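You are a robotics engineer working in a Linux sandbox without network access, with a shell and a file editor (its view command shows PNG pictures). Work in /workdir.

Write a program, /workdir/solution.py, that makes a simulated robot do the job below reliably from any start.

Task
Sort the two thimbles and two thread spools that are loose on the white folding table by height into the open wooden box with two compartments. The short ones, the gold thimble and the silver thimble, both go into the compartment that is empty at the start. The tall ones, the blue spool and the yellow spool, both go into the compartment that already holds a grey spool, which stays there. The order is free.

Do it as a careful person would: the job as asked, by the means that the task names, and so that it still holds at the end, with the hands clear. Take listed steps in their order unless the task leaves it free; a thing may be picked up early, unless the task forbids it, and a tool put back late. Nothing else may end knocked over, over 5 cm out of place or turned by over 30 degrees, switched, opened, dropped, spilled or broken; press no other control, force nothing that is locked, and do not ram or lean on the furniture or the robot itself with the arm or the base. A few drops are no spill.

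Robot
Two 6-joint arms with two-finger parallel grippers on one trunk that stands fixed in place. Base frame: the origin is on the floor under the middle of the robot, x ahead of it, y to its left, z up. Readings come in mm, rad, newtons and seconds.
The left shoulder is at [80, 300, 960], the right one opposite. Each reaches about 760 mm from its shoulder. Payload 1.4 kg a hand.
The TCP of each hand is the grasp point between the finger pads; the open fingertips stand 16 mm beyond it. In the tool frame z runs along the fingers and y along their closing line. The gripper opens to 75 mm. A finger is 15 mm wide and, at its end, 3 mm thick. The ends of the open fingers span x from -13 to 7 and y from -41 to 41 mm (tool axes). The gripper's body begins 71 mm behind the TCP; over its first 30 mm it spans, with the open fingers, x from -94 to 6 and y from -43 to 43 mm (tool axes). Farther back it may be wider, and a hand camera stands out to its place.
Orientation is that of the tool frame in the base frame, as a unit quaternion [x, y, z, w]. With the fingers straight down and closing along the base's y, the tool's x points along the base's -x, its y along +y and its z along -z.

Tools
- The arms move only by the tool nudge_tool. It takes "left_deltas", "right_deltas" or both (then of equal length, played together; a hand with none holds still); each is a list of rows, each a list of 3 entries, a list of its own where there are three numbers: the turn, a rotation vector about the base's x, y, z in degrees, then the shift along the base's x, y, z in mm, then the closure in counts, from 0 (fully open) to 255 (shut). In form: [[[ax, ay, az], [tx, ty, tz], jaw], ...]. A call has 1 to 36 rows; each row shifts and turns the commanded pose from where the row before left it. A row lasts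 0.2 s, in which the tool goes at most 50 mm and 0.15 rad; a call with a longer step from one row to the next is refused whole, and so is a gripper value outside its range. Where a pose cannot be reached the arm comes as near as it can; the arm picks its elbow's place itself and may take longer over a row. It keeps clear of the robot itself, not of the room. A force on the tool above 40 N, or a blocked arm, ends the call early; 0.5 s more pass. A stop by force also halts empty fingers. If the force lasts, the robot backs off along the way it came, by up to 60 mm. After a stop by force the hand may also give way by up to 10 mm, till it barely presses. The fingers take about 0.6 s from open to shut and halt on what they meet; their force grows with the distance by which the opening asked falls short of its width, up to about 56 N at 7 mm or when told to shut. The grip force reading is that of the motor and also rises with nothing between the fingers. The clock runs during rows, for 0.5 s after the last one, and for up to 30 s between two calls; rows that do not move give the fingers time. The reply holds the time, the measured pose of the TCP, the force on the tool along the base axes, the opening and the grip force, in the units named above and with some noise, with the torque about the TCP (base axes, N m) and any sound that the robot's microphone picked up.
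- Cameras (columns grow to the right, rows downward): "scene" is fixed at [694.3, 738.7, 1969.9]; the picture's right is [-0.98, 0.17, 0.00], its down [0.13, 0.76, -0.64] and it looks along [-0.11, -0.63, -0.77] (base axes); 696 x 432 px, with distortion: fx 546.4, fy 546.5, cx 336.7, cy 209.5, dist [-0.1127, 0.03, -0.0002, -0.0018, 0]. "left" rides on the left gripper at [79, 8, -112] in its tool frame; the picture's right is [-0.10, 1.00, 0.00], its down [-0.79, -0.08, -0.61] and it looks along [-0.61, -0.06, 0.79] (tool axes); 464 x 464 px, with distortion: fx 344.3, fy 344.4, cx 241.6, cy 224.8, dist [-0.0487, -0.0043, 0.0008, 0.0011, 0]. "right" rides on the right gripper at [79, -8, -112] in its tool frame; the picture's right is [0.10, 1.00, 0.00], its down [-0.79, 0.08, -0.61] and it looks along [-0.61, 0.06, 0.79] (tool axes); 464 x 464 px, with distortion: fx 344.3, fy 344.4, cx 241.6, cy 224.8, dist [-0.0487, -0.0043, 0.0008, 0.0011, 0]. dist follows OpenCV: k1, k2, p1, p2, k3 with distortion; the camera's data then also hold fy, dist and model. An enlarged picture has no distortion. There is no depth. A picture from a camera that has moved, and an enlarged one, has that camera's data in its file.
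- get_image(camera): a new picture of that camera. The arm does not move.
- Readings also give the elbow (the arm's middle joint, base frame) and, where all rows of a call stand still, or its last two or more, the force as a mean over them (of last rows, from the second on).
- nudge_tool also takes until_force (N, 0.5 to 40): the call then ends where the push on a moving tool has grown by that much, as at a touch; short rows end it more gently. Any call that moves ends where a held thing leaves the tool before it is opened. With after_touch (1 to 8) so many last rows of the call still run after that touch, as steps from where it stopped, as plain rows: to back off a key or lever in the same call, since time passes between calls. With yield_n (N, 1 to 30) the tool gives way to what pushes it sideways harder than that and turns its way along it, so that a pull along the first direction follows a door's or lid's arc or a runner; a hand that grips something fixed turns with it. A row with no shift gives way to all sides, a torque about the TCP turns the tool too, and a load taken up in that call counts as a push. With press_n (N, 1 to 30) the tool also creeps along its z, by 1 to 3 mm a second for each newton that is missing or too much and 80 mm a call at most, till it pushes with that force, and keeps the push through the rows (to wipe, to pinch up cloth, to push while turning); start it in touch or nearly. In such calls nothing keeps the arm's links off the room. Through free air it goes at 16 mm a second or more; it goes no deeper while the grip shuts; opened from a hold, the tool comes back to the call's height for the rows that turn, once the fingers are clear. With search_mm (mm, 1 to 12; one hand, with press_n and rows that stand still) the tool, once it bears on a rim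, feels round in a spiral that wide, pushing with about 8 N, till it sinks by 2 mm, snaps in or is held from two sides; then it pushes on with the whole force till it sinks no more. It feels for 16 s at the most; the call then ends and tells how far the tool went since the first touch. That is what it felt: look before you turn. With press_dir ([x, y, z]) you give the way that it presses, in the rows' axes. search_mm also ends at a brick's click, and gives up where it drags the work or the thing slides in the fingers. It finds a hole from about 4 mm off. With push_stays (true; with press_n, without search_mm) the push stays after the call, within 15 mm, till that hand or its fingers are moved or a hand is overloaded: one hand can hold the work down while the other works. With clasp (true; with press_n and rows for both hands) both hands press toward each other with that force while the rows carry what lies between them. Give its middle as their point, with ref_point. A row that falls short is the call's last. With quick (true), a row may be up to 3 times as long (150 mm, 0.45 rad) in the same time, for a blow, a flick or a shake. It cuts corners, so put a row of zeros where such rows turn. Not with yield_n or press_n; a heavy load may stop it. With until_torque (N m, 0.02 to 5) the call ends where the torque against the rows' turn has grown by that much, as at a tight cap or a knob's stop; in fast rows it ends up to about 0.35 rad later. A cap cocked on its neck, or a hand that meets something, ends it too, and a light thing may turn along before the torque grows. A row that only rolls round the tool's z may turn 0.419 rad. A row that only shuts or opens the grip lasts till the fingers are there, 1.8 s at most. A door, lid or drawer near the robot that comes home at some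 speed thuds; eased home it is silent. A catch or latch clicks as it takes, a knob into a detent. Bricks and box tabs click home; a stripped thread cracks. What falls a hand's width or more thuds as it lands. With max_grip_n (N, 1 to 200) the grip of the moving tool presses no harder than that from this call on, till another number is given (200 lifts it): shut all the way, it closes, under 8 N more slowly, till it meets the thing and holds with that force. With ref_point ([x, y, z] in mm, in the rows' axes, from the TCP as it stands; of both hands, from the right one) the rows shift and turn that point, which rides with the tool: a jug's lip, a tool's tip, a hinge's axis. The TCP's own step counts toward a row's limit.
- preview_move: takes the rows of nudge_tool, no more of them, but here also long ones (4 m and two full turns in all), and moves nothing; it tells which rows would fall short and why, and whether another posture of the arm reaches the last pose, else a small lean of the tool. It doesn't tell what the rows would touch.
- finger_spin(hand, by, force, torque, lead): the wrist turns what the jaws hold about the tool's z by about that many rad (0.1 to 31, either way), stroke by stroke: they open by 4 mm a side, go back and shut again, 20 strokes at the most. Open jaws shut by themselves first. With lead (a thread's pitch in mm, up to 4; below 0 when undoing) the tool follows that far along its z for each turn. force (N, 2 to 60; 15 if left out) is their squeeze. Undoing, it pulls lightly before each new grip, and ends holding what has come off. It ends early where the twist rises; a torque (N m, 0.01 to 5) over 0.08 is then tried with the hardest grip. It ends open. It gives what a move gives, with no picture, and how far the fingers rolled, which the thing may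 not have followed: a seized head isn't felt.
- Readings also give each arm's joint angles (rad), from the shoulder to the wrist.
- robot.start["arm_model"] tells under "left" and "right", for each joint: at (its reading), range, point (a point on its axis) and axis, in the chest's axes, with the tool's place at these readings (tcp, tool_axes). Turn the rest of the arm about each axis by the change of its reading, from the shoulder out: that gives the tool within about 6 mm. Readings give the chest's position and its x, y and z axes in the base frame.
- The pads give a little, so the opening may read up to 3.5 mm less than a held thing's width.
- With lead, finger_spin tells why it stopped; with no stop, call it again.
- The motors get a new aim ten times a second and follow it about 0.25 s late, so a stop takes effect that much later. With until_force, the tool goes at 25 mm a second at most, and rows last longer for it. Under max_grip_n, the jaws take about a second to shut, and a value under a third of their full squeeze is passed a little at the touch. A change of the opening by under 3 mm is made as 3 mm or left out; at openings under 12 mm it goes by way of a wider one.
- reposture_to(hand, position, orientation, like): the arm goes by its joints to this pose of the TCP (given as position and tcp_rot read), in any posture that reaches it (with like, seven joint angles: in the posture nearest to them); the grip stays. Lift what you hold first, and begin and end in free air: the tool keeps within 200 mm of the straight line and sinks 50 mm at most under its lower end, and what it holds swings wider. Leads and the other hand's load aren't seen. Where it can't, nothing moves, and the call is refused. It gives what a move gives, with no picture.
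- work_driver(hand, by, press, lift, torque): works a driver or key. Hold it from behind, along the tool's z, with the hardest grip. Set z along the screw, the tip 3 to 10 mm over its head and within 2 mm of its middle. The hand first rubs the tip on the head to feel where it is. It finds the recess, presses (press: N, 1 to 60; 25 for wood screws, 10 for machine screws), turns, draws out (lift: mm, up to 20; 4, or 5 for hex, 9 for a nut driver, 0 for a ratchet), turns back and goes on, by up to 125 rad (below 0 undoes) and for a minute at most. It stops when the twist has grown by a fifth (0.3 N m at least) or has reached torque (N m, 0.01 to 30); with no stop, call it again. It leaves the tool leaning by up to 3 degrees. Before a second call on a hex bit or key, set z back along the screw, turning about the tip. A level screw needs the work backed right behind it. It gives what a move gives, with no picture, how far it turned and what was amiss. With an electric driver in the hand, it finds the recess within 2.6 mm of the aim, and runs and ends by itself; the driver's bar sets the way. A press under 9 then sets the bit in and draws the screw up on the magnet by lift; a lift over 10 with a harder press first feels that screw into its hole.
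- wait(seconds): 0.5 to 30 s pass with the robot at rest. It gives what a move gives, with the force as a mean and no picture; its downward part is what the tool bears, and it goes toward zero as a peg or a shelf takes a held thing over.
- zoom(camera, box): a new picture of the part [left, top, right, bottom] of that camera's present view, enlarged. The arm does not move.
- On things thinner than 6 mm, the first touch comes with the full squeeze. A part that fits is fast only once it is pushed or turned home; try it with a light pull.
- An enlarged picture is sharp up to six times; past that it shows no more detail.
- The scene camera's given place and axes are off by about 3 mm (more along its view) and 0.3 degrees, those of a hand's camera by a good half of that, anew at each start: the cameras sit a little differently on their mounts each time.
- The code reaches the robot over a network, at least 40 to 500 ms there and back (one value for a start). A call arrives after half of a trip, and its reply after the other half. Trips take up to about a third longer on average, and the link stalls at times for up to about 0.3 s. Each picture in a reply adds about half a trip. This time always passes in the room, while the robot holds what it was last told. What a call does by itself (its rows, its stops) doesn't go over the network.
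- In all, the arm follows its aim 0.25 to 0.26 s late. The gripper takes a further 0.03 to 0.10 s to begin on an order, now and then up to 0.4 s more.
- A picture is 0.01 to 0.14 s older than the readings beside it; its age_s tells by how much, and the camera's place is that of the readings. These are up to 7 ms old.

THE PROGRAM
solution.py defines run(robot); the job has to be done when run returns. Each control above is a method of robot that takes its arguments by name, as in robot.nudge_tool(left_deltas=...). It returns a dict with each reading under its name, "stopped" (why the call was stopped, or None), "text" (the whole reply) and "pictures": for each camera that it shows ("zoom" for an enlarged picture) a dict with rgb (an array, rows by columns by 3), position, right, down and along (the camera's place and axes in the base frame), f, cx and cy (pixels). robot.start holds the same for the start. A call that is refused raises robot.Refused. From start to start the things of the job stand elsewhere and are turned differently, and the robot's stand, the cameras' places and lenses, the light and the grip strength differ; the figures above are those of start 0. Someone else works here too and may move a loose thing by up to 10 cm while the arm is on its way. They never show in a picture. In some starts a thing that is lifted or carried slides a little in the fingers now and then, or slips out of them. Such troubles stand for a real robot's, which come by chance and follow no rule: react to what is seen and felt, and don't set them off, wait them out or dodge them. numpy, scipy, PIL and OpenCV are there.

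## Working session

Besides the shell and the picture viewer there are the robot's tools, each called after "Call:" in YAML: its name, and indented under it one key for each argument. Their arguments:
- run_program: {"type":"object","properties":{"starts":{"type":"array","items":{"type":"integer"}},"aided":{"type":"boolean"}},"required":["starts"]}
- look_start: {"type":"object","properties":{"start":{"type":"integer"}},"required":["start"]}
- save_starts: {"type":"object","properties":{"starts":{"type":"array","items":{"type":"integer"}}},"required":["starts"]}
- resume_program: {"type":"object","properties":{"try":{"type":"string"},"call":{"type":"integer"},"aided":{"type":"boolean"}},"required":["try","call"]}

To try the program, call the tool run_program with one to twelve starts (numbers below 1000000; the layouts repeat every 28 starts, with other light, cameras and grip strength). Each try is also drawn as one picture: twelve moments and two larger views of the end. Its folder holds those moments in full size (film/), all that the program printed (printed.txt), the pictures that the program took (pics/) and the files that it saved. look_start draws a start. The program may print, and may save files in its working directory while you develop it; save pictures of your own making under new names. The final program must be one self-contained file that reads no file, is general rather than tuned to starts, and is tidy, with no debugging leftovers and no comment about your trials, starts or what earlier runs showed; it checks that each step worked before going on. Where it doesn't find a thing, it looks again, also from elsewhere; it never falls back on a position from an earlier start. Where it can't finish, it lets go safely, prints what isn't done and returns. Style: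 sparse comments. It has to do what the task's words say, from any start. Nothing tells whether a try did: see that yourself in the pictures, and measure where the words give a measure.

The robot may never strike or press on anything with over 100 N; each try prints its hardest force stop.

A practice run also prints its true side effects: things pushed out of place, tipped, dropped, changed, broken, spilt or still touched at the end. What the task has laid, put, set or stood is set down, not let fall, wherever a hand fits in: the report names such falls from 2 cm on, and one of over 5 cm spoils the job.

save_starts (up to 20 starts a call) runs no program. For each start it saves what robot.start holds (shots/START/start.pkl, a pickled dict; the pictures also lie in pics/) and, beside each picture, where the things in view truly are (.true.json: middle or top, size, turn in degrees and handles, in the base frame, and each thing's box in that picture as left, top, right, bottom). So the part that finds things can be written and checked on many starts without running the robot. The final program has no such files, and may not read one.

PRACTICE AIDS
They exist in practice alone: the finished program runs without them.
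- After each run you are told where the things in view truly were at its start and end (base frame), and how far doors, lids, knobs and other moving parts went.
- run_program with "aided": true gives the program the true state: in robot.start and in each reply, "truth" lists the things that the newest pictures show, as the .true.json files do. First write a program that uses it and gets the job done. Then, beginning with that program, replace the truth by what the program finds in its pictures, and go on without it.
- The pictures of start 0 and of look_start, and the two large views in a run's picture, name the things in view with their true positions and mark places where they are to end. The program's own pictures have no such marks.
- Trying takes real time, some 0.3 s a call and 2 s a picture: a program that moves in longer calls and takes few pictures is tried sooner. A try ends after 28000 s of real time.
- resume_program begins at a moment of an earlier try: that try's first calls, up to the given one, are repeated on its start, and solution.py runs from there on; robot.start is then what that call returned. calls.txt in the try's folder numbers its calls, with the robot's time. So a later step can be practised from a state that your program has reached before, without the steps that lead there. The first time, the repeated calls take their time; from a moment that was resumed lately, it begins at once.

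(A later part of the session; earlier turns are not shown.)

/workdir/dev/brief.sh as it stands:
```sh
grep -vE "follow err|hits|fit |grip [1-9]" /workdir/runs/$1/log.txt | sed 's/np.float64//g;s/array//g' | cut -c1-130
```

View /workdir/runs/017_start60/film.png

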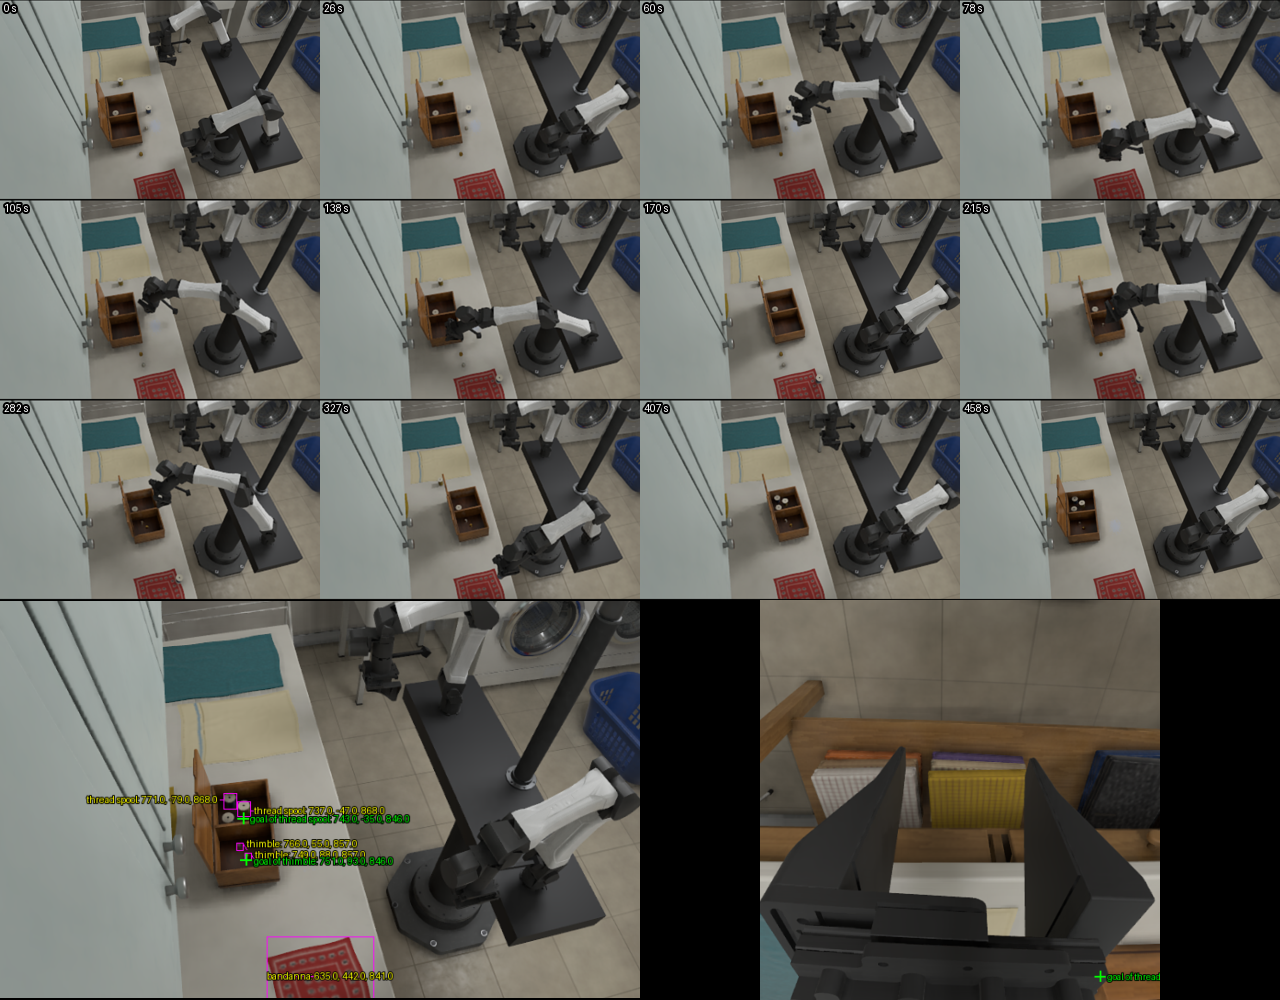

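Call:
run_program:
  starts: [58,61,63,64,65,66,67,68,71,72,74,78]

```text
start 58: the program ran to its end; ended at 387 s after 162 calls; force stops 0; side effects: none; picture: runs/018_start58/film.png
truly, at the start (base frame, mm): thimble middle [593.0, 146.0, 851.0], turned -144.0 degrees; thread spool middle [554.0, -54.0, 862.0], turned -63.0 degrees; mending box right half top [700.0, -61.0, 846.0], turned 90.0 degrees; thimble middle [519.0, 73.0, 851.0], turned -13.0 degrees; thread spool middle [593.0, -186.0, 862.0], turned -46.0 degrees; bandanna middle [635.0, 442.0, 841.0], its own corners [[743.0, 347.0, 841.0], [732.0, 544.0, 841.0], [534.0, 533.0, 841.0], [545.0, 336.0, 841.0]], 100% lying open; pillow slip middle [717.0, -370.0, 841.0], its own corners [[901.0, -509.0, 841.0], [903.0, -246.0, 841.0], [541.0, -237.0, 841.0], [538.0, -500.0, 843.0]], 100% lying open; folding table clothespin drawer middle [685.0, 500.0, 734.0], slid to 0.0 (shut 0.0, open 320.0); folding table odd sock drawer middle [685.0, -500.0, 734.0], slid to 0.0 (shut 0.0, open 320.0); mending box middle [700.0, 3.0, 882.0], turned -90.0 degrees; thread spool middle [733.0, -38.0, 868.0], turned -93.0 degrees; folding table mending drawer middle [685.0, 0.0, 734.0], slid to 0.0 (shut 0.0, open 320.0)
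truly, at the end (base frame, mm): thimble middle [690.0, 60.0, 857.0], turned -61.0 degrees; mending box left half top [695.0, 58.0, 846.0], turned 88.0 degrees; thread spool middle [666.0, -78.0, 868.0], turned -96.0 degrees; mending box right half top [690.0, -70.0, 846.0], turned 88.0 degrees; thimble middle [715.0, 53.0, 857.0], turned -44.0 degrees; thread spool middle [697.0, -87.0, 868.0], turned -74.0 degrees; bandanna middle [635.0, 442.0, 841.0], its own corners [[743.0, 347.0, 841.0], [732.0, 544.0, 841.0], [534.0, 533.0, 841.0], [545.0, 336.0, 841.0]], 100% lying open
truly, parts that move: folding table clothespin drawer slides from 0 (shut) to 320 (open) mm: 0 at the start, 0 to 0 on the way, 0 at the end; folding table odd sock drawer slides from 0 (shut) to 320 (open) mm: 0 at the start, 0 to 0 on the way, 0 at the end; folding table mending drawer slides from 0 (shut) to 320 (open) mm: 0 at the start, 0 to 0 on the way, 0 at the end; mending box left lid turns from 0 (shut) to 94 (open) degrees: 94 at the start, 93 to 94 on the way, 93.1 at the end; mending box right lid turns from 0 (shut) to 94 (open) degrees: 94 at the start, 93 to 94 on the way, 93.1 at the end; spray bottle trigger turns from 0 (shut) to 20 (open) degrees: -0 at the start, -0 to -0 on the way, -0 at the end

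start 61: the program ran to its end; ended at 332 s after 148 calls; force stops 0; side effects: none; picture: runs/018_start61/film.png
truly, at the start (base frame, mm): thimble middle [630.0, 304.0, 851.0], turned 137.0 degrees; mending box left half top [700.0, 155.0, 846.0], turned 90.0 degrees; thread spool middle [508.0, -63.0, 862.0], turned 8.0 degrees; mending box right half top [700.0, 27.0, 846.0], turned 90.0 degrees; thimble middle [507.0, 213.0, 851.0], turned 88.0 degrees; thread spool middle [668.0, -105.0, 862.0], turned -55.0 degrees; bandanna middle [635.0, 442.0, 841.0], its own corners [[743.0, 347.0, 841.0], [732.0, 544.0, 841.0], [534.0, 533.0, 841.0], [545.0, 336.0, 841.0]], 100% lying open; pillow slip middle [717.0, -370.0, 841.0], its own corners [[901.0, -509.0, 841.0], [903.0, -246.0, 841.0], [541.0, -237.0, 841.0], [538.0, -500.0, 843.0]], 100% lying open; mending box middle [700.0, 91.0, 882.0], turned -90.0 degrees; folding table odd sock drawer middle [685.0, -500.0, 734.0], slid to 0.0 (shut 0.0, open 320.0); folding table clothespin drawer middle [685.0, 500.0, 734.0], slid to 0.0 (shut 0.0, open 320.0); thread spool middle [733.0, 50.0, 868.0], turned -93.0 degrees; mending box left lid middle [785.0, 157.0, 1002.0], turned to 94.0 degrees (shut 0.0, open 94.0); folding table mending drawer middle [685.0, 0.0, 734.0], slid to 0.0 (shut 0.0, open 320.0)
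truly, at the end (base frame, mm): thimble middle [722.0, 161.0, 857.0], turned 140.0 degrees; mending box left half top [699.0, 146.0, 846.0], turned 88.0 degrees; thread spool middle [712.0, -9.0, 868.0], turned 6.0 degrees; mending box right half top [694.0, 18.0, 846.0], turned 88.0 degrees; thimble middle [716.0, 122.0, 857.0], turned 82.0 degrees; thread spool middle [672.0, 0.0, 861.0], turned -72.0 degrees; bandanna middle [635.0, 442.0, 841.0], its own corners [[743.0, 347.0, 841.0], [732.0, 544.0, 841.0], [534.0, 533.0, 841.0], [545.0, 336.0, 841.0]], 100% lying open
truly, parts that move: folding table odd sock drawer slides from 0 (shut) to 320 (open) mm: 0 at the start, 0 to 0 on the way, 0 at the end; folding table clothespin drawer slides from 0 (shut) to 320 (open) mm: 0 at the start, 0 to 0 on the way, 0 at the end; mending box left lid turns from 0 (shut) to 94 (open) degrees: 94 at the start, 91.3 to 94 on the way, 91.4 at the end; folding table mending drawer slides from 0 (shut) to 320 (open) mm: 0 at the start, 0 to 0 on the way, 0 at the end; mending box right lid turns from 0 (shut) to 94 (open) degrees: 94 at the start, 91.3 to 94 on the way, 91.4 at the end; spray bottle trigger turns from 0 (shut) to 20 (open) degrees: -0 at the start, -0 to -0 on the way, -0 at the end

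start 63: the program ran to its end; ended at 285 s after 130 calls; force stops 0; side effects: none; picture: runs/018_start63/film.png
truly, at the start (base frame, mm): thimble middle [592.0, 258.0, 851.0], turned -44.0 degrees; thread spool middle [547.0, -13.0, 862.0], turned 27.0 degrees; mending box right half top [668.0, 36.0, 846.0], turned 90.0 degrees; thimble middle [491.0, 220.0, 851.0], turned 47.0 degrees; thread spool middle [573.0, -116.0, 862.0], turned 119.0 degrees; bandanna middle [635.0, 492.0, 841.0], its own corners [[743.0, 397.0, 841.0], [732.0, 594.0, 841.0], [534.0, 583.0, 841.0], [545.0, 386.0, 841.0]], 100% lying open; pillow slip middle [717.0, -320.0, 841.0], its own corners [[901.0, -459.0, 841.0], [903.0, -196.0, 841.0], [541.0, -187.0, 841.0], [538.0, -450.0, 843.0]], 100% lying open; mending box middle [668.0, 100.0, 882.0], turned -90.0 degrees; folding table odd sock drawer middle [685.0, -450.0, 734.0], slid to 0.0 (shut 0.0, open 320.0); thread spool middle [701.0, 59.0, 868.0], turned -93.0 degrees; mending box left lid middle [753.0, 166.0, 1002.0], turned to 94.0 degrees (shut 0.0, open 94.0); folding table clothespin drawer middle [685.0, 550.0, 734.0], slid to 0.0 (shut 0.0, open 320.0); folding table mending drawer middle [685.0, 50.0, 734.0], slid to 0.0 (shut 0.0, open 320.0)
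truly, at the end (base frame, mm): thread spool middle [714.0, 16.0, 868.0], turned 18.0 degrees; mending box right half top [672.0, 42.0, 846.0], turned 91.0 degrees; thimble middle [688.0, 181.0, 857.0], turned 64.0 degrees; thread spool middle [672.0, 42.0, 868.0], turned 150.0 degrees; bandanna middle [635.0, 492.0, 841.0], its own corners [[743.0, 397.0, 841.0], [732.0, 594.0, 841.0], [534.0, 583.0, 841.0], [545.0, 386.0, 841.0]], 100% lying open
truly, parts that move: folding table odd sock drawer slides from 0 (shut) to 320 (open) mm: 0 at the start, 0 to 0 on the way, 0 at the end; mending box left lid turns from 0 (shut) to 94 (open) degrees: 94 at the start, 93.7 to 94 on the way, 93.7 at the end; folding table clothespin drawer slides from 0 (shut) to 320 (open) mm: 0 at the start, 0 to 0 on the way, 0 at the end; folding table mending drawer slides from 0 (shut) to 320 (open) mm: 0 at the start, 0 to 0 on the way, 0 at the end; mending box right lid turns from 0 (shut) to 94 (open) degrees: 94 at the start, 93.7 to 94 on the way, 93.7 at the end

start 64: the program ran to its end; ended at 198 s after 99 calls; force stops 0; side effects: none; picture: runs/018_start64/film.png
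truly, at the start (base frame, mm): thimble middle [573.0, 266.0, 851.0], turned 173.0 degrees; thread spool middle [539.0, -25.0, 862.0], turned 5.0 degrees; mending box right half top [648.0, 36.0, 846.0], turned 90.0 degrees; thimble middle [530.0, 123.0, 851.0], turned -38.0 degrees; thread spool middle [568.0, -124.0, 862.0], turned 49.0 degrees; bandanna middle [635.0, 492.0, 841.0], its own corners [[743.0, 397.0, 841.0], [732.0, 594.0, 841.0], [534.0, 583.0, 841.0], [545.0, 386.0, 841.0]], 100% lying open; mending box middle [648.0, 100.0, 882.0], turned -90.0 degrees; pillow slip middle [717.0, -320.0, 841.0], its own corners [[901.0, -459.0, 841.0], [903.0, -196.0, 841.0], [541.0, -187.0, 841.0], [538.0, -450.0, 843.0]], 100% lying open; folding table odd sock drawer middle [685.0, -450.0, 734.0], slid to 0.0 (shut 0.0, open 320.0); thread spool middle [681.0, 59.0, 868.0], turned -93.0 degrees; mending box left lid middle [733.0, 166.0, 1002.0], turned to 94.0 degrees (shut 0.0, open 94.0); folding table mending drawer middle [685.0, 50.0, 734.0], slid to 0.0 (shut 0.0, open 320.0); folding table clothespin drawer middle [685.0, 550.0, 734.0], slid to 0.0 (shut 0.0, open 320.0); mending box right lid middle [733.0, 34.0, 1002.0], turned to 94.0 degrees (shut 0.0, open 94.0)
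truly, at the end (base frame, mm): thimble middle [625.0, 174.0, 854.0], turned -105.0 degrees; thread spool middle [694.0, 7.0, 868.0], turned 1.0 degrees; mending box right half top [648.0, 36.0, 846.0], turned 90.0 degrees; thimble middle [675.0, 172.0, 857.0], turned -31.0 degrees; thread spool middle [672.0, 32.0, 868.0], turned 90.0 degrees; bandanna middle [635.0, 492.0, 841.0], its own corners [[743.0, 397.0, 841.0], [732.0, 594.0, 841.0], [534.0, 583.0, 841.0], [545.0, 386.0, 841.0]], 100% lying open
truly, parts that move: folding table odd sock drawer slides from 0 (shut) to 320 (open) mm: 0 at the start, 0 to 0 on the way, 0 at the end; mending box left lid turns from 0 (shut) to 94 (open) degrees: 94 at the start, 94 to 94 on the way, 94 at the end; folding table mending drawer slides from 0 (shut) to 320 (open) mm: 0 at the start, 0 to 0 on the way, 0 at the end; folding table clothespin drawer slides from 0 (shut) to 320 (open) mm: 0 at the start, 0 to 0 on the way, 0 at the end; mending box right lid turns from 0 (shut) to 94 (open) degrees: 94 at the start, 94 to 94 on the way, 94 at the end

start 65: the program ran to its end; ended at 302 s after 145 calls; force stops 0; side effects: none; picture: runs/018_start65/film.png
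truly, at the start (base frame, mm): thimble middle [565.0, 270.0, 851.0], turned -140.0 degrees; thread spool middle [535.0, -109.0, 862.0], turned -122.0 degrees; mending box right half top [662.0, -14.0, 846.0], turned 90.0 degrees; thimble middle [501.0, 143.0, 851.0], turned 122.0 degrees; thread spool middle [642.0, -136.0, 862.0], turned -96.0 degrees; bandanna middle [635.0, 442.0, 841.0], its own corners [[743.0, 347.0, 841.0], [732.0, 544.0, 841.0], [534.0, 533.0, 841.0], [545.0, 336.0, 841.0]], 100% lying open; pillow slip middle [717.0, -370.0, 841.0], its own corners [[901.0, -509.0, 841.0], [903.0, -246.0, 841.0], [541.0, -237.0, 841.0], [538.0, -500.0, 843.0]], 100% lying open; mending box middle [662.0, 50.0, 882.0], turned -90.0 degrees; folding table odd sock drawer middle [685.0, -500.0, 734.0], slid to 0.0 (shut 0.0, open 320.0); folding table clothespin drawer middle [685.0, 500.0, 734.0], slid to 0.0 (shut 0.0, open 320.0); mending box left lid middle [747.0, 116.0, 1002.0], turned to 94.0 degrees (shut 0.0, open 94.0); thread spool middle [695.0, 9.0, 868.0], turned -93.0 degrees; folding table mending drawer middle [685.0, 0.0, 734.0], slid to 0.0 (shut 0.0, open 320.0)
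truly, at the end (base frame, mm): thimble middle [661.0, 111.0, 857.0], turned -145.0 degrees; thread spool middle [651.0, -4.0, 868.0], turned -140.0 degrees; mending box right half top [657.0, -21.0, 846.0], turned 89.0 degrees; thimble middle [683.0, 94.0, 857.0], turned 125.0 degrees; thread spool middle [605.0, -33.0, 868.0], turned -106.0 degrees; bandanna middle [635.0, 442.0, 841.0], its own corners [[743.0, 347.0, 841.0], [732.0, 544.0, 841.0], [534.0, 533.0, 841.0], [545.0, 336.0, 841.0]], 100% lying open
truly, parts that move: folding table odd sock drawer slides from 0 (shut) to 320 (open) mm: 0 at the start, 0 to 0 on the way, 0 at the end; folding table clothespin drawer slides from 0 (shut) to 320 (open) mm: 0 at the start, 0 to 0 on the way, 0 at the end; mending box left lid turns from 0 (shut) to 94 (open) degrees: 94 at the start, 93.9 to 94 on the way, 94 at the end; folding table mending drawer slides from 0 (shut) to 320 (open) mm: 0 at the start, 0 to 0 on the way, 0 at the end; mending box right lid turns from 0 (shut) to 94 (open) degrees: 94 at the start, 93.9 to 94 on the way, 94 at the end

start 66: the program ran to its end; ended at 333 s after 147 calls; force stops 0; side effects: none; picture: runs/018_start66/film.png
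truly, at the start (base frame, mm): thimble middle [676.0, 245.0, 851.0], turned -152.0 degrees; thread spool middle [573.0, -63.0, 862.0], turned -48.0 degrees; mending box right half top [700.0, -56.0, 846.0], turned 90.0 degrees; thimble middle [507.0, 156.0, 851.0], turned -146.0 degrees; thread spool middle [597.0, -166.0, 862.0], turned -68.0 degrees; bandanna middle [635.0, 442.0, 841.0], its own corners [[743.0, 347.0, 841.0], [732.0, 544.0, 841.0], [534.0, 533.0, 841.0], [545.0, 336.0, 841.0]], 100% lying open; pillow slip middle [717.0, -370.0, 841.0], its own corners [[901.0, -509.0, 841.0], [903.0, -246.0, 841.0], [541.0, -237.0, 841.0], [538.0, -500.0, 843.0]], 100% lying open; folding table clothespin drawer middle [685.0, 500.0, 734.0], slid to 0.0 (shut 0.0, open 320.0); folding table odd sock drawer middle [685.0, -500.0, 734.0], slid to 0.0 (shut 0.0, open 320.0); mending box middle [700.0, 8.0, 882.0], turned -90.0 degrees; thread spool middle [733.0, -33.0, 868.0], turned -93.0 degrees; folding table mending drawer middle [685.0, 0.0, 734.0], slid to 0.0 (shut 0.0, open 320.0)
truly, at the end (base frame, mm): thimble middle [716.0, 64.0, 857.0], turned -164.0 degrees; thread spool middle [723.0, -73.0, 868.0], turned -53.0 degrees; mending box right half top [701.0, -52.0, 846.0], turned 91.0 degrees; thimble middle [720.0, 93.0, 857.0], turned -118.0 degrees; thread spool middle [692.0, -43.0, 868.0], turned -64.0 degrees; bandanna middle [635.0, 442.0, 841.0], its own corners [[743.0, 347.0, 841.0], [732.0, 544.0, 841.0], [534.0, 533.0, 841.0], [545.0, 336.0, 841.0]], 100% lying open
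truly, parts that move: folding table clothespin drawer slides from 0 (shut) to 320 (open) mm: 0 at the start, 0 to 0 on the way, 0 at the end; folding table odd sock drawer slides from 0 (shut) to 320 (open) mm: 0 at the start, 0 to 0 on the way, 0 at the end; folding table mending drawer slides from 0 (shut) to 320 (open) mm: 0 at the start, 0 to 0 on the way, 0 at the end; mending box left lid turns from 0 (shut) to 94 (open) degrees: 94 at the start, 93.3 to 94 on the way, 93.4 at the end; mending box right lid turns from 0 (shut) to 94 (open) degrees: 94 at the start, 93.3 to 94 on the way, 93.4 at the end

start 67: the program ran to its end; ended at 222 s after 111 calls; force stops 0; side effects: none; picture: runs/018_start67/film.png
truly, at the start (base frame, mm): thimble middle [612.0, 328.0, 851.0], turned -104.0 degrees; thread spool middle [500.0, 55.0, 862.0], turned -179.0 degrees; mending box right half top [653.0, 36.0, 846.0], turned 90.0 degrees; thimble middle [495.0, 261.0, 851.0], turned 100.0 degrees; thread spool middle [527.0, -137.0, 862.0], turned -42.0 degrees; bandanna middle [635.0, 492.0, 841.0], its own corners [[743.0, 397.0, 841.0], [732.0, 594.0, 841.0], [534.0, 583.0, 841.0], [545.0, 386.0, 841.0]], 100% lying open; pillow slip middle [717.0, -320.0, 841.0], its own corners [[901.0, -459.0, 841.0], [903.0, -196.0, 841.0], [541.0, -187.0, 841.0], [538.0, -450.0, 843.0]], 100% lying open; mending box middle [653.0, 100.0, 882.0], turned -90.0 degrees; folding table odd sock drawer middle [685.0, -450.0, 734.0], slid to 0.0 (shut 0.0, open 320.0); thread spool middle [686.0, 59.0, 868.0], turned -93.0 degrees; mending box left lid middle [738.0, 166.0, 1002.0], turned to 94.0 degrees (shut 0.0, open 94.0); folding table mending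 drawer middle [685.0, 50.0, 734.0], slid to 0.0 (shut 0.0, open 320.0); folding table clothespin drawer middle [685.0, 550.0, 734.0], slid to 0.0 (shut 0.0, open 320.0); mending box right lid middle [738.0, 34.0, 1002.0], turned to 94.0 degrees (shut 0.0, open 94.0)
truly, at the end (base frame, mm): thimble middle [662.0, 175.0, 857.0], turned -95.0 degrees; thread spool middle [672.0, 11.0, 868.0], turned -167.0 degrees; mending box right half top [653.0, 36.0, 846.0], turned 90.0 degrees; thimble middle [667.0, 142.0, 857.0], turned 98.0 degrees; thread spool middle [636.0, 43.0, 868.0], turned 0.0 degrees; bandanna middle [635.0, 492.0, 841.0], its own corners [[743.0, 397.0, 841.0], [732.0, 594.0, 841.0], [534.0, 583.0, 841.0], [545.0, 386.0, 841.0]], 100% lying open
truly, parts that move: folding table odd sock drawer slides from 0 (shut) to 320 (open) mm: 0 at the start, 0 to 0 on the way, 0 at the end; mending box left lid turns from 0 (shut) to 94 (open) degrees: 94 at the start, 94 to 94 on the way, 94 at the end; folding table mending drawer slides from 0 (shut) to 320 (open) mm: 0 at the start, 0 to 0 on the way, 0 at the end; folding table clothespin drawer slides from 0 (shut) to 320 (open) mm: 0 at the start, 0 to 0 on the way, 0 at the end; mending box right lid turns from 0 (shut) to 94 (open) degrees: 94 at the start, 94 to 94 on the way, 94 at the end

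start 68: the program ran to its end; ended at 303 s after 133 calls; force stops 0; side effects: none; picture: runs/018_start68/film.png
truly, at the start (base frame, mm): thimble middle [605.0, 248.0, 851.0], turned 72.0 degrees; thread spool middle [534.0, -63.0, 862.0], turned 50.0 degrees; thimble middle [534.0, 151.0, 851.0], turned -3.0 degrees; thread spool middle [630.0, -153.0, 862.0], turned 96.0 degrees; bandanna middle [635.0, 442.0, 841.0], its own corners [[743.0, 347.0, 841.0], [732.0, 544.0, 841.0], [534.0, 533.0, 841.0], [545.0, 336.0, 841.0]], 100% lying open; pillow slip middle [717.0, -370.0, 841.0], its own corners [[901.0, -509.0, 841.0], [903.0, -246.0, 841.0], [541.0, -237.0, 841.0], [538.0, -500.0, 843.0]], 100% lying open; folding table clothespin drawer middle [685.0, 500.0, 734.0], slid to 0.0 (shut 0.0, open 320.0); folding table odd sock drawer middle [685.0, -500.0, 734.0], slid to 0.0 (shut 0.0, open 320.0); mending box middle [700.0, 13.0, 882.0], turned -90.0 degrees; thread spool middle [733.0, -28.0, 868.0], turned -93.0 degrees; folding table mending drawer middle [685.0, 0.0, 734.0], slid to 0.0 (shut 0.0, open 320.0)
truly, at the end (base frame, mm): thread spool middle [734.0, -73.0, 868.0], turned 36.0 degrees; thimble middle [719.0, 90.0, 857.0], turned 13.0 degrees; thread spool middle [696.0, -56.0, 868.0], turned 86.0 degrees; bandanna middle [635.0, 442.0, 841.0], its own corners [[743.0, 347.0, 841.0], [732.0, 544.0, 841.0], [534.0, 533.0, 841.0], [545.0, 336.0, 841.0]], 100% lying open
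truly, parts that move: folding table clothespin drawer slides from 0 (shut) to 320 (open) mm: 0 at the start, 0 to 0 on the way, 0 at the end; folding table odd sock drawer slides from 0 (shut) to 320 (open) mm: 0 at the start, 0 to 0 on the way, 0 at the end; folding table mending drawer slides from 0 (shut) to 320 (open) mm: 0 at the start, 0 to 0 on the way, 0 at the end; mending box left lid turns from 0 (shut) to 94 (open) degrees: 94 at the start, 93.8 to 94 on the way, 93.8 at the end; mending box right lid turns from 0 (shut) to 94 (open) degrees: 94 at the start, 93.8 to 94 on the way, 93.8 at the end

start 71: the program ran to its end; ended at 358 s after 139 calls; force stops 0; side effects: none; picture: runs/018_start71/film.png
truly, at the start (base frame, mm): thimble middle [617.0, 284.0, 851.0], turned 150.0 degrees; mending box left half top [700.0, 169.0, 846.0], turned 90.0 degrees; thread spool middle [596.0, -55.0, 862.0], turned 175.0 degrees; thimble middle [535.0, 214.0, 851.0], turned 147.0 degrees; thread spool middle [680.0, -150.0, 862.0], turned -26.0 degrees; bandanna middle [635.0, 442.0, 841.0], its own corners [[743.0, 347.0, 841.0], [732.0, 544.0, 841.0], [534.0, 533.0, 841.0], [545.0, 336.0, 841.0]], 100% lying open; pillow slip middle [717.0, -370.0, 841.0], its own corners [[901.0, -509.0, 841.0], [903.0, -246.0, 841.0], [541.0, -237.0, 841.0], [538.0, -500.0, 843.0]], 100% lying open; mending box middle [700.0, 105.0, 882.0], turned -90.0 degrees; folding table odd sock drawer middle [685.0, -500.0, 734.0], slid to 0.0 (shut 0.0, open 320.0); folding table clothespin drawer middle [685.0, 500.0, 734.0], slid to 0.0 (shut 0.0, open 320.0); thread spool middle [733.0, 64.0, 868.0], turned -93.0 degrees; mending box left lid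 middle [785.0, 171.0, 1002.0], turned to 94.0 degrees (shut 0.0, open 94.0); folding table mending drawer middle [685.0, 0.0, 734.0], slid to 0.0 (shut 0.0, open 320.0)
truly, at the end (base frame, mm): thimble middle [692.0, 156.0, 857.0], turned 128.0 degrees; mending box left half top [700.0, 167.0, 846.0], turned 89.0 degrees; thread spool middle [718.0, 19.0, 868.0], turned 177.0 degrees; thimble middle [737.0, 144.0, 854.0], turned -61.0 degrees; thread spool middle [684.0, 61.0, 868.0], turned -28.0 degrees; bandanna middle [635.0, 442.0, 841.0], its own corners [[743.0, 347.0, 841.0], [732.0, 544.0, 841.0], [534.0, 533.0, 841.0], [545.0, 336.0, 841.0]], 100% lying open
truly, parts that move: folding table odd sock drawer slides from 0 (shut) to 320 (open) mm: 0 at the start, 0 to 0 on the way, 0 at the end; folding table clothespin drawer slides from 0 (shut) to 320 (open) mm: 0 at the start, 0 to 0 on the way, 0 at the end; mending box left lid turns from 0 (shut) to 94 (open) degrees: 94 at the start, 94 to 94 on the way, 94 at the end; folding table mending drawer slides from 0 (shut) to 320 (open) mm: 0 at the start, 0 to 0 on the way, 0 at the end; mending box right lid turns from 0 (shut) to 94 (open) degrees: 94 at the start, 94 to 94 on the way, 94 at the end; spray bottle trigger turns from 0 (shut) to 20 (open) degrees: -0 at the start, -0 to -0 on the way, -0 at the end

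start 72: the program ran to its end; ended at 273 s after 130 calls; force stops 0; side effects: none; picture: runs/018_start72/film.png
truly, at the start (base frame, mm): thimble middle [557.0, 233.0, 851.0], turned -165.0 degrees; thread spool middle [499.0, 33.0, 862.0], turned 25.0 degrees; mending box right half top [646.0, -14.0, 846.0], turned 90.0 degrees; thimble middle [539.0, 86.0, 851.0], turned -47.0 degrees; thread spool middle [623.0, -198.0, 862.0], turned 110.0 degrees; bandanna middle [635.0, 442.0, 841.0], its own corners [[743.0, 347.0, 841.0], [732.0, 544.0, 841.0], [534.0, 533.0, 841.0], [545.0, 336.0, 841.0]], 100% lying open; pillow slip middle [717.0, -370.0, 841.0], its own corners [[901.0, -509.0, 841.0], [903.0, -246.0, 841.0], [541.0, -237.0, 841.0], [538.0, -500.0, 843.0]], 100% lying open; mending box middle [646.0, 50.0, 882.0], turned -90.0 degrees; folding table clothespin drawer middle [685.0, 500.0, 734.0], slid to 0.0 (shut 0.0, open 320.0); folding table odd sock drawer middle [685.0, -500.0, 734.0], slid to 0.0 (shut 0.0, open 320.0); mending box left lid middle [731.0, 116.0, 1002.0], turned to 94.0 degrees (shut 0.0, open 94.0); thread spool middle [679.0, 9.0, 868.0], turned -93.0 degrees; folding table mending drawer middle [685.0, 0.0, 734.0], slid to 0.0 (shut 0.0, open 320.0); washcloth middle [636.0, 682.0, 843.0], its own corners [[747.0, 568.0, 843.0], [752.0, 786.0, 843.0], [533.0, 792.0, 843.0], [527.0, 574.0, 844.0]], 100% lying open
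truly, at the end (base frame, mm): thimble middle [647.0, 104.0, 857.0], turned -170.0 degrees; thread spool middle [689.0, -52.0, 868.0], turned 17.0 degrees; mending box right half top [642.0, -17.0, 846.0], turned 89.0 degrees; thimble middle [669.0, 126.0, 857.0], turned -22.0 degrees; thread spool middle [637.0, -21.0, 868.0], turned 116.0 degrees; bandanna middle [635.0, 442.0, 841.0], its own corners [[743.0, 347.0, 841.0], [732.0, 544.0, 841.0], [534.0, 533.0, 841.0], [545.0, 336.0, 841.0]], 100% lying open
truly, parts that move: folding table clothespin drawer slides from 0 (shut) to 320 (open) mm: 0 at the start, 0 to 0 on the way, 0 at the end; folding table odd sock drawer slides from 0 (shut) to 320 (open) mm: 0 at the start, 0 to 0 on the way, 0 at the end; mending box left lid turns from 0 (shut) to 94 (open) degrees: 94 at the start, 93.7 to 94 on the way, 93.8 at the end; folding table mending drawer slides from 0 (shut) to 320 (open) mm: 0 at the start, 0 to 0 on the way, 0 at the end; mending box right lid turns from 0 (shut) to 94 (open) degrees: 94 at the start, 93.7 to 94 on the way, 93.8 at the end

start 74: the program ran to its end; ended at 409 s after 152 calls; force stops 0; side effects: none; picture: runs/018_start74/film.png
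truly, at the start (base frame, mm): thimble middle [630.0, 199.0, 851.0], turned -116.0 degrees; mending box left half top [779.0, 64.0, 846.0], turned 90.0 degrees; thread spool middle [579.0, -108.0, 862.0], turned 10.0 degrees; mending box right half top [779.0, -64.0, 846.0], turned 90.0 degrees; thimble middle [512.0, 39.0, 851.0], turned 4.0 degrees; thread spool middle [732.0, -234.0, 862.0], turned 37.0 degrees; bandanna middle [635.0, 392.0, 841.0], its own corners [[743.0, 297.0, 841.0], [732.0, 494.0, 841.0], [534.0, 483.0, 841.0], [545.0, 286.0, 841.0]], 100% lying open; pillow slip middle [717.0, -420.0, 841.0], its own corners [[901.0, -559.0, 841.0], [903.0, -296.0, 841.0], [541.0, -287.0, 841.0], [538.0, -550.0, 843.0]], 100% lying open; folding table clothespin drawer middle [685.0, 450.0, 734.0], slid to 0.0 (shut 0.0, open 320.0); folding table odd sock drawer middle [685.0, -550.0, 734.0], slid to 0.0 (shut 0.0, open 320.0); washcloth middle [636.0, 632.0, 843.0], its own corners [[747.0, 518.0, 843.0], [752.0, 736.0, 843.0], [533.0, 742.0, 843.0], [527.0, 524.0, 844.0]], 100% lying open; folding table mending drawer middle [685.0, -50.0, 734.0], slid to 0.0 (shut 0.0, open 320.0)
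truly, at the end (base frame, mm): thimble middle [774.0, 40.0, 857.0], turned -114.0 degrees; mending box left half top [780.0, 48.0, 846.0], turned 87.0 degrees; thread spool middle [775.0, -96.0, 868.0], turned -74.0 degrees; mending box right half top [773.0, -80.0, 846.0], turned 87.0 degrees; thimble middle [806.0, 22.0, 857.0], turned 16.0 degrees; thread spool middle [720.0, -94.0, 868.0], turned 42.0 degrees; bandanna middle [635.0, 392.0, 841.0], its own corners [[743.0, 297.0, 841.0], [732.0, 494.0, 841.0], [534.0, 483.0, 841.0], [545.0, 286.0, 841.0]], 100% lying open
truly, parts that move: folding table clothespin drawer slides from 0 (shut) to 320 (open) mm: 0 at the start, 0 to 0 on the way, 0 at the end; folding table odd sock drawer slides from 0 (shut) to 320 (open) mm: 0 at the start, 0 to 0 on the way, 0 at the end; folding table mending drawer slides from 0 (shut) to 320 (open) mm: 0 at the start, 0 to 0 on the way, 0 at the end; mending box left lid turns from 0 (shut) to 94 (open) degrees: 94 at the start, 94 to 94 on the way, 94 at the end; mending box right lid turns from 0 (shut) to 94 (open) degrees: 94 at the start, 94 to 94 on the way, 94 at the end; spray bottle trigger turns from 0 (shut) to 20 (open) degrees: -0 at the start, -0 to -0 on the way, -0 at the end

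start 78: the program ran to its end; ended at 369 s after 157 calls; force stops 0; side effects: none; picture: runs/018_start78/film.png
truly, at the start (base frame, mm): thimble middle [670.0, 210.0, 851.0], turned 12.0 degrees; mending box left half top [782.0, 114.0, 846.0], turned 90.0 degrees; thread spool middle [586.0, -32.0, 862.0], turned -100.0 degrees; thimble middle [525.0, 161.0, 851.0], turned -141.0 degrees; thread spool middle [668.0, -87.0, 862.0], turned -40.0 degrees; bandanna middle [635.0, 442.0, 841.0], its own corners [[743.0, 347.0, 841.0], [732.0, 544.0, 841.0], [534.0, 533.0, 841.0], [545.0, 336.0, 841.0]], 100% lying open; pillow slip middle [717.0, -370.0, 841.0], its own corners [[901.0, -509.0, 841.0], [903.0, -246.0, 841.0], [541.0, -237.0, 841.0], [538.0, -500.0, 843.0]], 100% lying open; folding table clothespin drawer middle [685.0, 500.0, 734.0], slid to 0.0 (shut 0.0, open 320.0); folding table odd sock drawer middle [685.0, -500.0, 734.0], slid to 0.0 (shut 0.0, open 320.0); folding table mending drawer middle [685.0, 0.0, 734.0], slid to 0.0 (shut 0.0, open 320.0)
truly, at the end (base frame, mm): thimble middle [788.0, 125.0, 857.0], turned 44.0 degrees; mending box left half top [789.0, 115.0, 846.0], turned 91.0 degrees; thread spool middle [803.0, -36.0, 868.0], turned -118.0 degrees; thimble middle [813.0, 93.0, 857.0], turned -141.0 degrees; thread spool middle [758.0, -7.0, 868.0], turned -16.0 degrees; bandanna middle [635.0, 442.0, 841.0], its own corners [[743.0, 347.0, 841.0], [732.0, 544.0, 841.0], [534.0, 533.0, 841.0], [545.0, 336.0, 841.0]], 100% lying open
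truly, parts that move: folding table clothespin drawer slides from 0 (shut) to 320 (open) mm: 0 at the start, 0 to 0 on the way, 0 at the end; folding table odd sock drawer slides from 0 (shut) to 320 (open) mm: 0 at the start, 0 to 0 on the way, 0 at the end; folding table mending drawer slides from 0 (shut) to 320 (open) mm: 0 at the start, 0 to 0 on the way, 0 at the end; mending box left lid turns from 0 (shut) to 94 (open) degrees: 94 at the start, 92.8 to 94 on the way, 92.8 at the end; mending box right lid turns from 0 (shut) to 94 (open) degrees: 94 at the start, 92.8 to 94 on the way, 92.8 at the end
Trouble: the gold thimble is not where it was
```

```bash
cd /workdir/dev; for s in 61 63 64 68 71 65; do echo == $s; cat ../runs/018_start$s/printed.txt | head -3; sh brief.sh 018_start$s | grep -v "find_box\|scan"; done
```

```text
== 61
#18 t31 (66) stow grey[733  50] 0.96
#18 t31 (67) take left silv[506 213] 0.81 tilt40 w44
  #25 grip 0 -> 16.2 at [501.8 214.5 862.1]
#26 t52 (98) unload
  setting ('fall', (6.0), ([18., 42.,  6.]), ([717.6, 133. , 846. ]), 'tilt 48')
#34 t69 (133) inspect    
#36 t75 (143) stow silv[720 133] 0.00
#36 t75 (143) take left gold[630 305] 0.94 tilt40 w45
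  #44 grip 0 -> 16.2 at [625.8 305.3 863.1]
#45 t94 (172) unload
  setting ('fall', (1.0), ([18., 78.,  6.]), ([717.1, 169.5, 846. ]), 'tilt 48')
#54 t110 (203) inspect    
#56 t117 (215) inspect    
#58 t120 (221) inspect    
#60 t123 (226) stow gold[717 170] 0.00
  goal [629.6  72.    0. ]
#60 t123 (237) haul [629.6  72.    0. ]
  #65 grip 0 -> 7.8 at [682.2  88.9 909.1]
#76 t174 (340) take left blue[506 -63] 0.77 tilt40 w56
  #83 grip 0 -> 29.3 at [504.1 -61.8 882.4]
#84 t192 (369) unload
  setting ('fall', (1.0), ([ 12., -84.,   6.]), ([634.6, -10.8, 846. ]), 'tilt 44')
#94 t209 (404) inspect    
#96 t212 (410) stow blue[637 -12] 0.00
  goal [601.3  72.8   0. ]
#96 t212 (411) haul [601.3  72.8   0. ]
  #101 grip 0 -> 7.8 at [588.   70.6 915.1]
#111 t244 (479) take right yell[ 667 -105] 0.58 tilt46 w56
  #119 grip 0 -> 28.7 at [ 659.1 -106.9  880.2]
#120 t265 (513) unload
  setting ('fall', (11.0), ([-18., -72.,   6.]), ([591.3,   1.8, 846. ]), 'tilt 44')
#129 t282 (546) inspect    
#131 t287 (554) stow yell[584  -6]L20 0.00
#131 t287 (554) haul [699.6  92.    0. ]
  #137 grip 0 -> 7.8 at [581.8  74.  912.7]
== 63
#18 t36 (74) stow grey[702  58] 0.92
#18 t36 (75) take left silv[492 218] 0.73 tilt40 w44
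  #25 grip 0 -> 15.7 at [487.2 219.3 863.4]
#26 t58 (109) unload
  setting ('fall', (1.0), ([18., 78.,  6.]), ([686.6, 176.4, 846. ]), 'tilt 48')
#36 t77 (149) inspect    
#38 t81 (157) stow silv[690 174] 0.00
#38 t81 (158) take left gold[593 257] 0.84 tilt40 w45
  #46 grip 0 -> 17.3 at [587.7 261.1 858.3]
#47 t105 (192) unload
  setting ('fall', (11.0), ([12., 42.,  6.]), ([679.4, 141.4, 846. ]), 'tilt 44')
#58 t126 (231) inspect    
#60 t131 (239) stow gold[686 145] 0.00
  goal [667.6 139.4   0. ]
#60 t131 (242) haul [667.6 139.4   0. ]
  #65 grip 0 -> 7.9 at [634.2  99.  909.8]
#73 t163 (302) take left blue[547 -15] 0.58 tilt40 w56
  #82 grip 0 -> 29.9 at [540.4 -11.3 880.6]
#83 t183 (334) unload
  setting ('fall', (1.0), ([ 30., -90.,   6.]), ([692. ,  47.6, 846. ]), 'tilt 52')
#92 t201 (368) inspect    
#94 t205 (376) stow blue[697  48] 0.00
#94 t205 (376) take left yell[ 573 -117] 0.55 tilt48 w55
  #102 grip 0 -> 29.7 at [ 566.8 -110.6  874.3]
#103 t225 (408) unload
  setting ('fall', (6.0), ([ -6., -66.,   6.]), ([656.7,  72. , 846. ]), 'tilt 44')
#113 t242 (442) inspect    
#115 t249 (454) stow yell[662  72] 0.00
#115 t249 (454) haul [667.6  99.4   0. ]
  #120 grip 0 -> 7.9 at [630.1 138.4 912.9]
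== 64
#18 t37 (71) stow grey[682  58] 0.94
#18 t37 (72) take left silv[531 122] 0.78 tilt40 w45
  #25 grip 0 -> 16.0 at [527.4 122.3 862.5]
#26 t57 (104) unload
  setting ('fall', (6.0), ([24., 60.,  6.]), ([672.1, 158.4, 846. ]), 'tilt 40')
#35 t74 (138) inspect    
#37 t76 (144) stow silv[676 168] 0.00
#37 t76 (144) take left gold[575 265] 0.92 tilt40 w44
  #44 grip 0 -> 17.1 at [568.2 268.9 859.8]
#45 t92 (172) unload
  setting ('fall', (6.0), ([ 0., 66.,  6.]), ([647.7, 165.3, 846. ]), 'tilt 36')
#54 t108 (203) inspect    
#56 t113 (211) stow gold[624 174]L148 0.59
#56 t113 (212) take left blue[538 -27] 0.53 tilt40 w56
  #66 grip 0 -> 30.0 at [534.2 -25.4 879.9]
#67 t134 (245) unload
  setting ('fall', (6.0), ([ 30., -90.,   6.]), ([677.5,   9.4, 846. ]), 'tilt 56')
#75 t149 (273) inspect    
#77 t154 (282) stow blue[688  11] 0.00
#77 t154 (282) take left yell[ 566 -124] 0.62 tilt48 w56
  #85 grip 0 -> 30.2 at [ 563.4 -116.5  873.9]
#86 t173 (311) unload
  setting ('fall', (6.0), ([  6., -78.,   6.]), ([653.5,  21.6, 846. ]), 'tilt 48')
#96 t187 (340) inspect    
#98 t193 (350) stow yell[668  33] 0.00
== 68
#18 t33 (64) stow grey[733 -28] 0.92
  goal [639.5  52.   -0. ]
#18 t33 (75) haul [639.5  52.   -0. ]
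  #25 grip 0 -> 7.8 at [685.2  12.5 914. ]
#35 t86 (185) take left silv[535 151] 0.70 tilt42 w45
  #43 grip 0 -> 15.9 at [530.1 152.5 862.3]
#44 t105 (216) unload
  setting ('fall', (6.0), ([24., 78.,  6.]), ([661.1, 124.8, 846. ]), 'tilt 40')
#53 t122 (246) inspect    
#55 t125 (252) stow silv[659 123] 0.00
#55 t125 (253) take left gold[607 249] 0.84 tilt40 w45
  #64 grip 0 -> 16.1 at [602.7 249.3 862.5]
#65 t144 (283) unload
  setting ('fall', (6.0), ([12., 42.,  6.]), ([648.4,  89.5, 846. ]), 'tilt 40')
#77 t165 (320) inspect    
#79 t168 (326) stow gold[650  92] 0.00
#79 t168 (327) take left blue[534 -64] 0.51 tilt40 w56
  #86 grip 0 -> 29.9 at [528.4 -63.6 875.3]
#87 t185 (354) unload
  setting ('fall', (1.0), ([ 24., -84.,   6.]), ([657.2, -37.1, 846. ]), 'tilt 52')
#96 t202 (389) inspect    
#98 t208 (399) stow blue[663 -37] 0.00
#98 t208 (399) take right yell[ 628 -154] 0.56 tilt40 w56
  #106 grip 0 -> 29.9 at [ 624.3 -154.2  882.3]
#107 t232 (437) unload
  setting ('fall', (1.0), ([-12., -72.,   6.]), ([621.7, -24.4, 846. ]), 'tilt 44')
#116 t249 (472) inspect    
#118 t256 (484) stow yell[626 -23] 0.00
#118 t256 (484) haul [699.5  12.   -0. ]
  #124 grip 0 -> 7.8 at [621.2  46.9 915.6]
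== 71
#18 t36 (70) stow grey[734  64] 0.74
  goal [589.8  46.8   0. ]
#18 t36 (104) take left blue[597 -53] 0.56 tilt44 w56
  #29 grip 0 -> 29.1 at [594.  -49.9 888.9]
#31 t88 (184) unload
  setting ('fall', (11.0), ([ 24., -90.,   6.]), ([723.4,  16.7, 846. ]), 'tilt 64')
#40 t107 (223) inspect    
#42 t114 (234) stow blue[717  24] 0.00
#42 t114 (236) haul [589.8  46.8   0. ]
  #47 grip 0 -> 8.0 at [676.4 104.5 915.1]
#58 t160 (339) take left silv[535 215] 0.72 tilt40 w44
  #66 grip 0 -> 16.9 at [533.  221.9 857.3]
#67 t183 (373) unload
  setting ('fall', (11.0), ([18., 42.,  6.]), ([606.7,  94.2, 846. ]), 'tilt 40')
#75 t202 (410) inspect    
#77 t206 (418) stow silv[622  97]L15 0.00
#77 t206 (419) take left gold[618 286] 0.61 tilt40 w45
  #85 grip 0 -> 14.6 at [616.7 285.9 863.5]
#86 t226 (450) unload
  setting ('fall', (1.0), ([-6., 48.,  6.]), ([582.4,  99.4, 846. ]), 'tilt 32')
#98 t248 (497) inspect    
#100 t251 (502) stow gold[582 102] 0.00
#100 t251 (502) take right yell[ 679 -148] 0.68 tilt42 w56
  #108 grip 0 -> 29.3 at [ 674.  -149.1  880.7]
#109 t277 (542) unload
  setting ('fall', (1.0), ([-12., -42.,   6.]), ([579.7,   9. , 846. ]), 'tilt 36')
#120 t304 (595) inspect    
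#122 t310 (605) stow yell[577   6] 0.00
#122 t310 (605) haul [699.6 105.9   0. ]
  #128 grip 0 -> 8.0 at [567.8  50.2 912.7]
== 65
#18 t33 (64) stow grey[694   7] 0.93
#18 t33 (65) take left silv[500 140] 0.64 tilt40 w44
  #25 grip 0 -> 14.8 at [498.  143.3 863.8]
#26 t52 (95) unload
  setting ('fall', (6.0), ([18., 54.,  6.]), ([679.1, 102.1, 846. ]), 'tilt 48')
#34 t67 (125) inspect    
#36 t72 (134) stow silv[684 101] 0.00
#36 t72 (135) take left gold[562 268] 0.86 tilt40 w45
  #44 grip 0 -> 16.8 at [558.2 267.5 861.1]
#45 t89 (165) unload
  setting ('fall', (11.0), ([-6., 72.,  6.]), ([654.6, 121.7, 846. ]), 'tilt 40')
#54 t106 (202) inspect    
#56 t111 (212) stow gold[659 118] 0.00
  goal [611.   49.7  -0. ]
#56 t111 (218) haul [611.   49.7  -0. ]
  #61 grip 0 -> 7.8 at [632.4  49.8 915. ]
#70 t150 (298) take right blue[ 535 -112] 0.63 tilt40 w56
  #77 grip 0 -> 30.0 at [ 532.6 -114.9  882.3]
#78 t165 (321) unload
  setting ('fall', (1.0), ([ -0., -54.,   6.]), ([611.5,  -1.5, 846. ]), 'tilt 40')
#87 t180 (351) inspect    
#89 t183 (358) stow blue[608   4] 0.00
  goal [591.8  42.3   0. ]
#89 t183 (360) haul [591.8  42.3   0. ]
  #96 grip 0 -> 7.8 at [578.1  50.9 909.4]
#105 t219 (430) take right yell[ 640 -136] 0.63 tilt40 w56
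  #112 grip 0 -> 28.9 at [ 639.8 -137.2  883.1]
#113 t235 (458) unload
  setting ('fall', (6.0), ([-42., -78.,   6.]), ([553.3, -34. , 846. ]), 'tilt 28')
#122 t248 (487) inspect    
#124 t254 (498) inspect    
#126 t258 (505) inspect    
#128 t262 (512) stow yell[553 -34] 0.00
#128 t262 (512) haul [661.   49.7  -0. ]
  #134 grip 0 -> 7.8 at [564.7  45.4 912. ]
```

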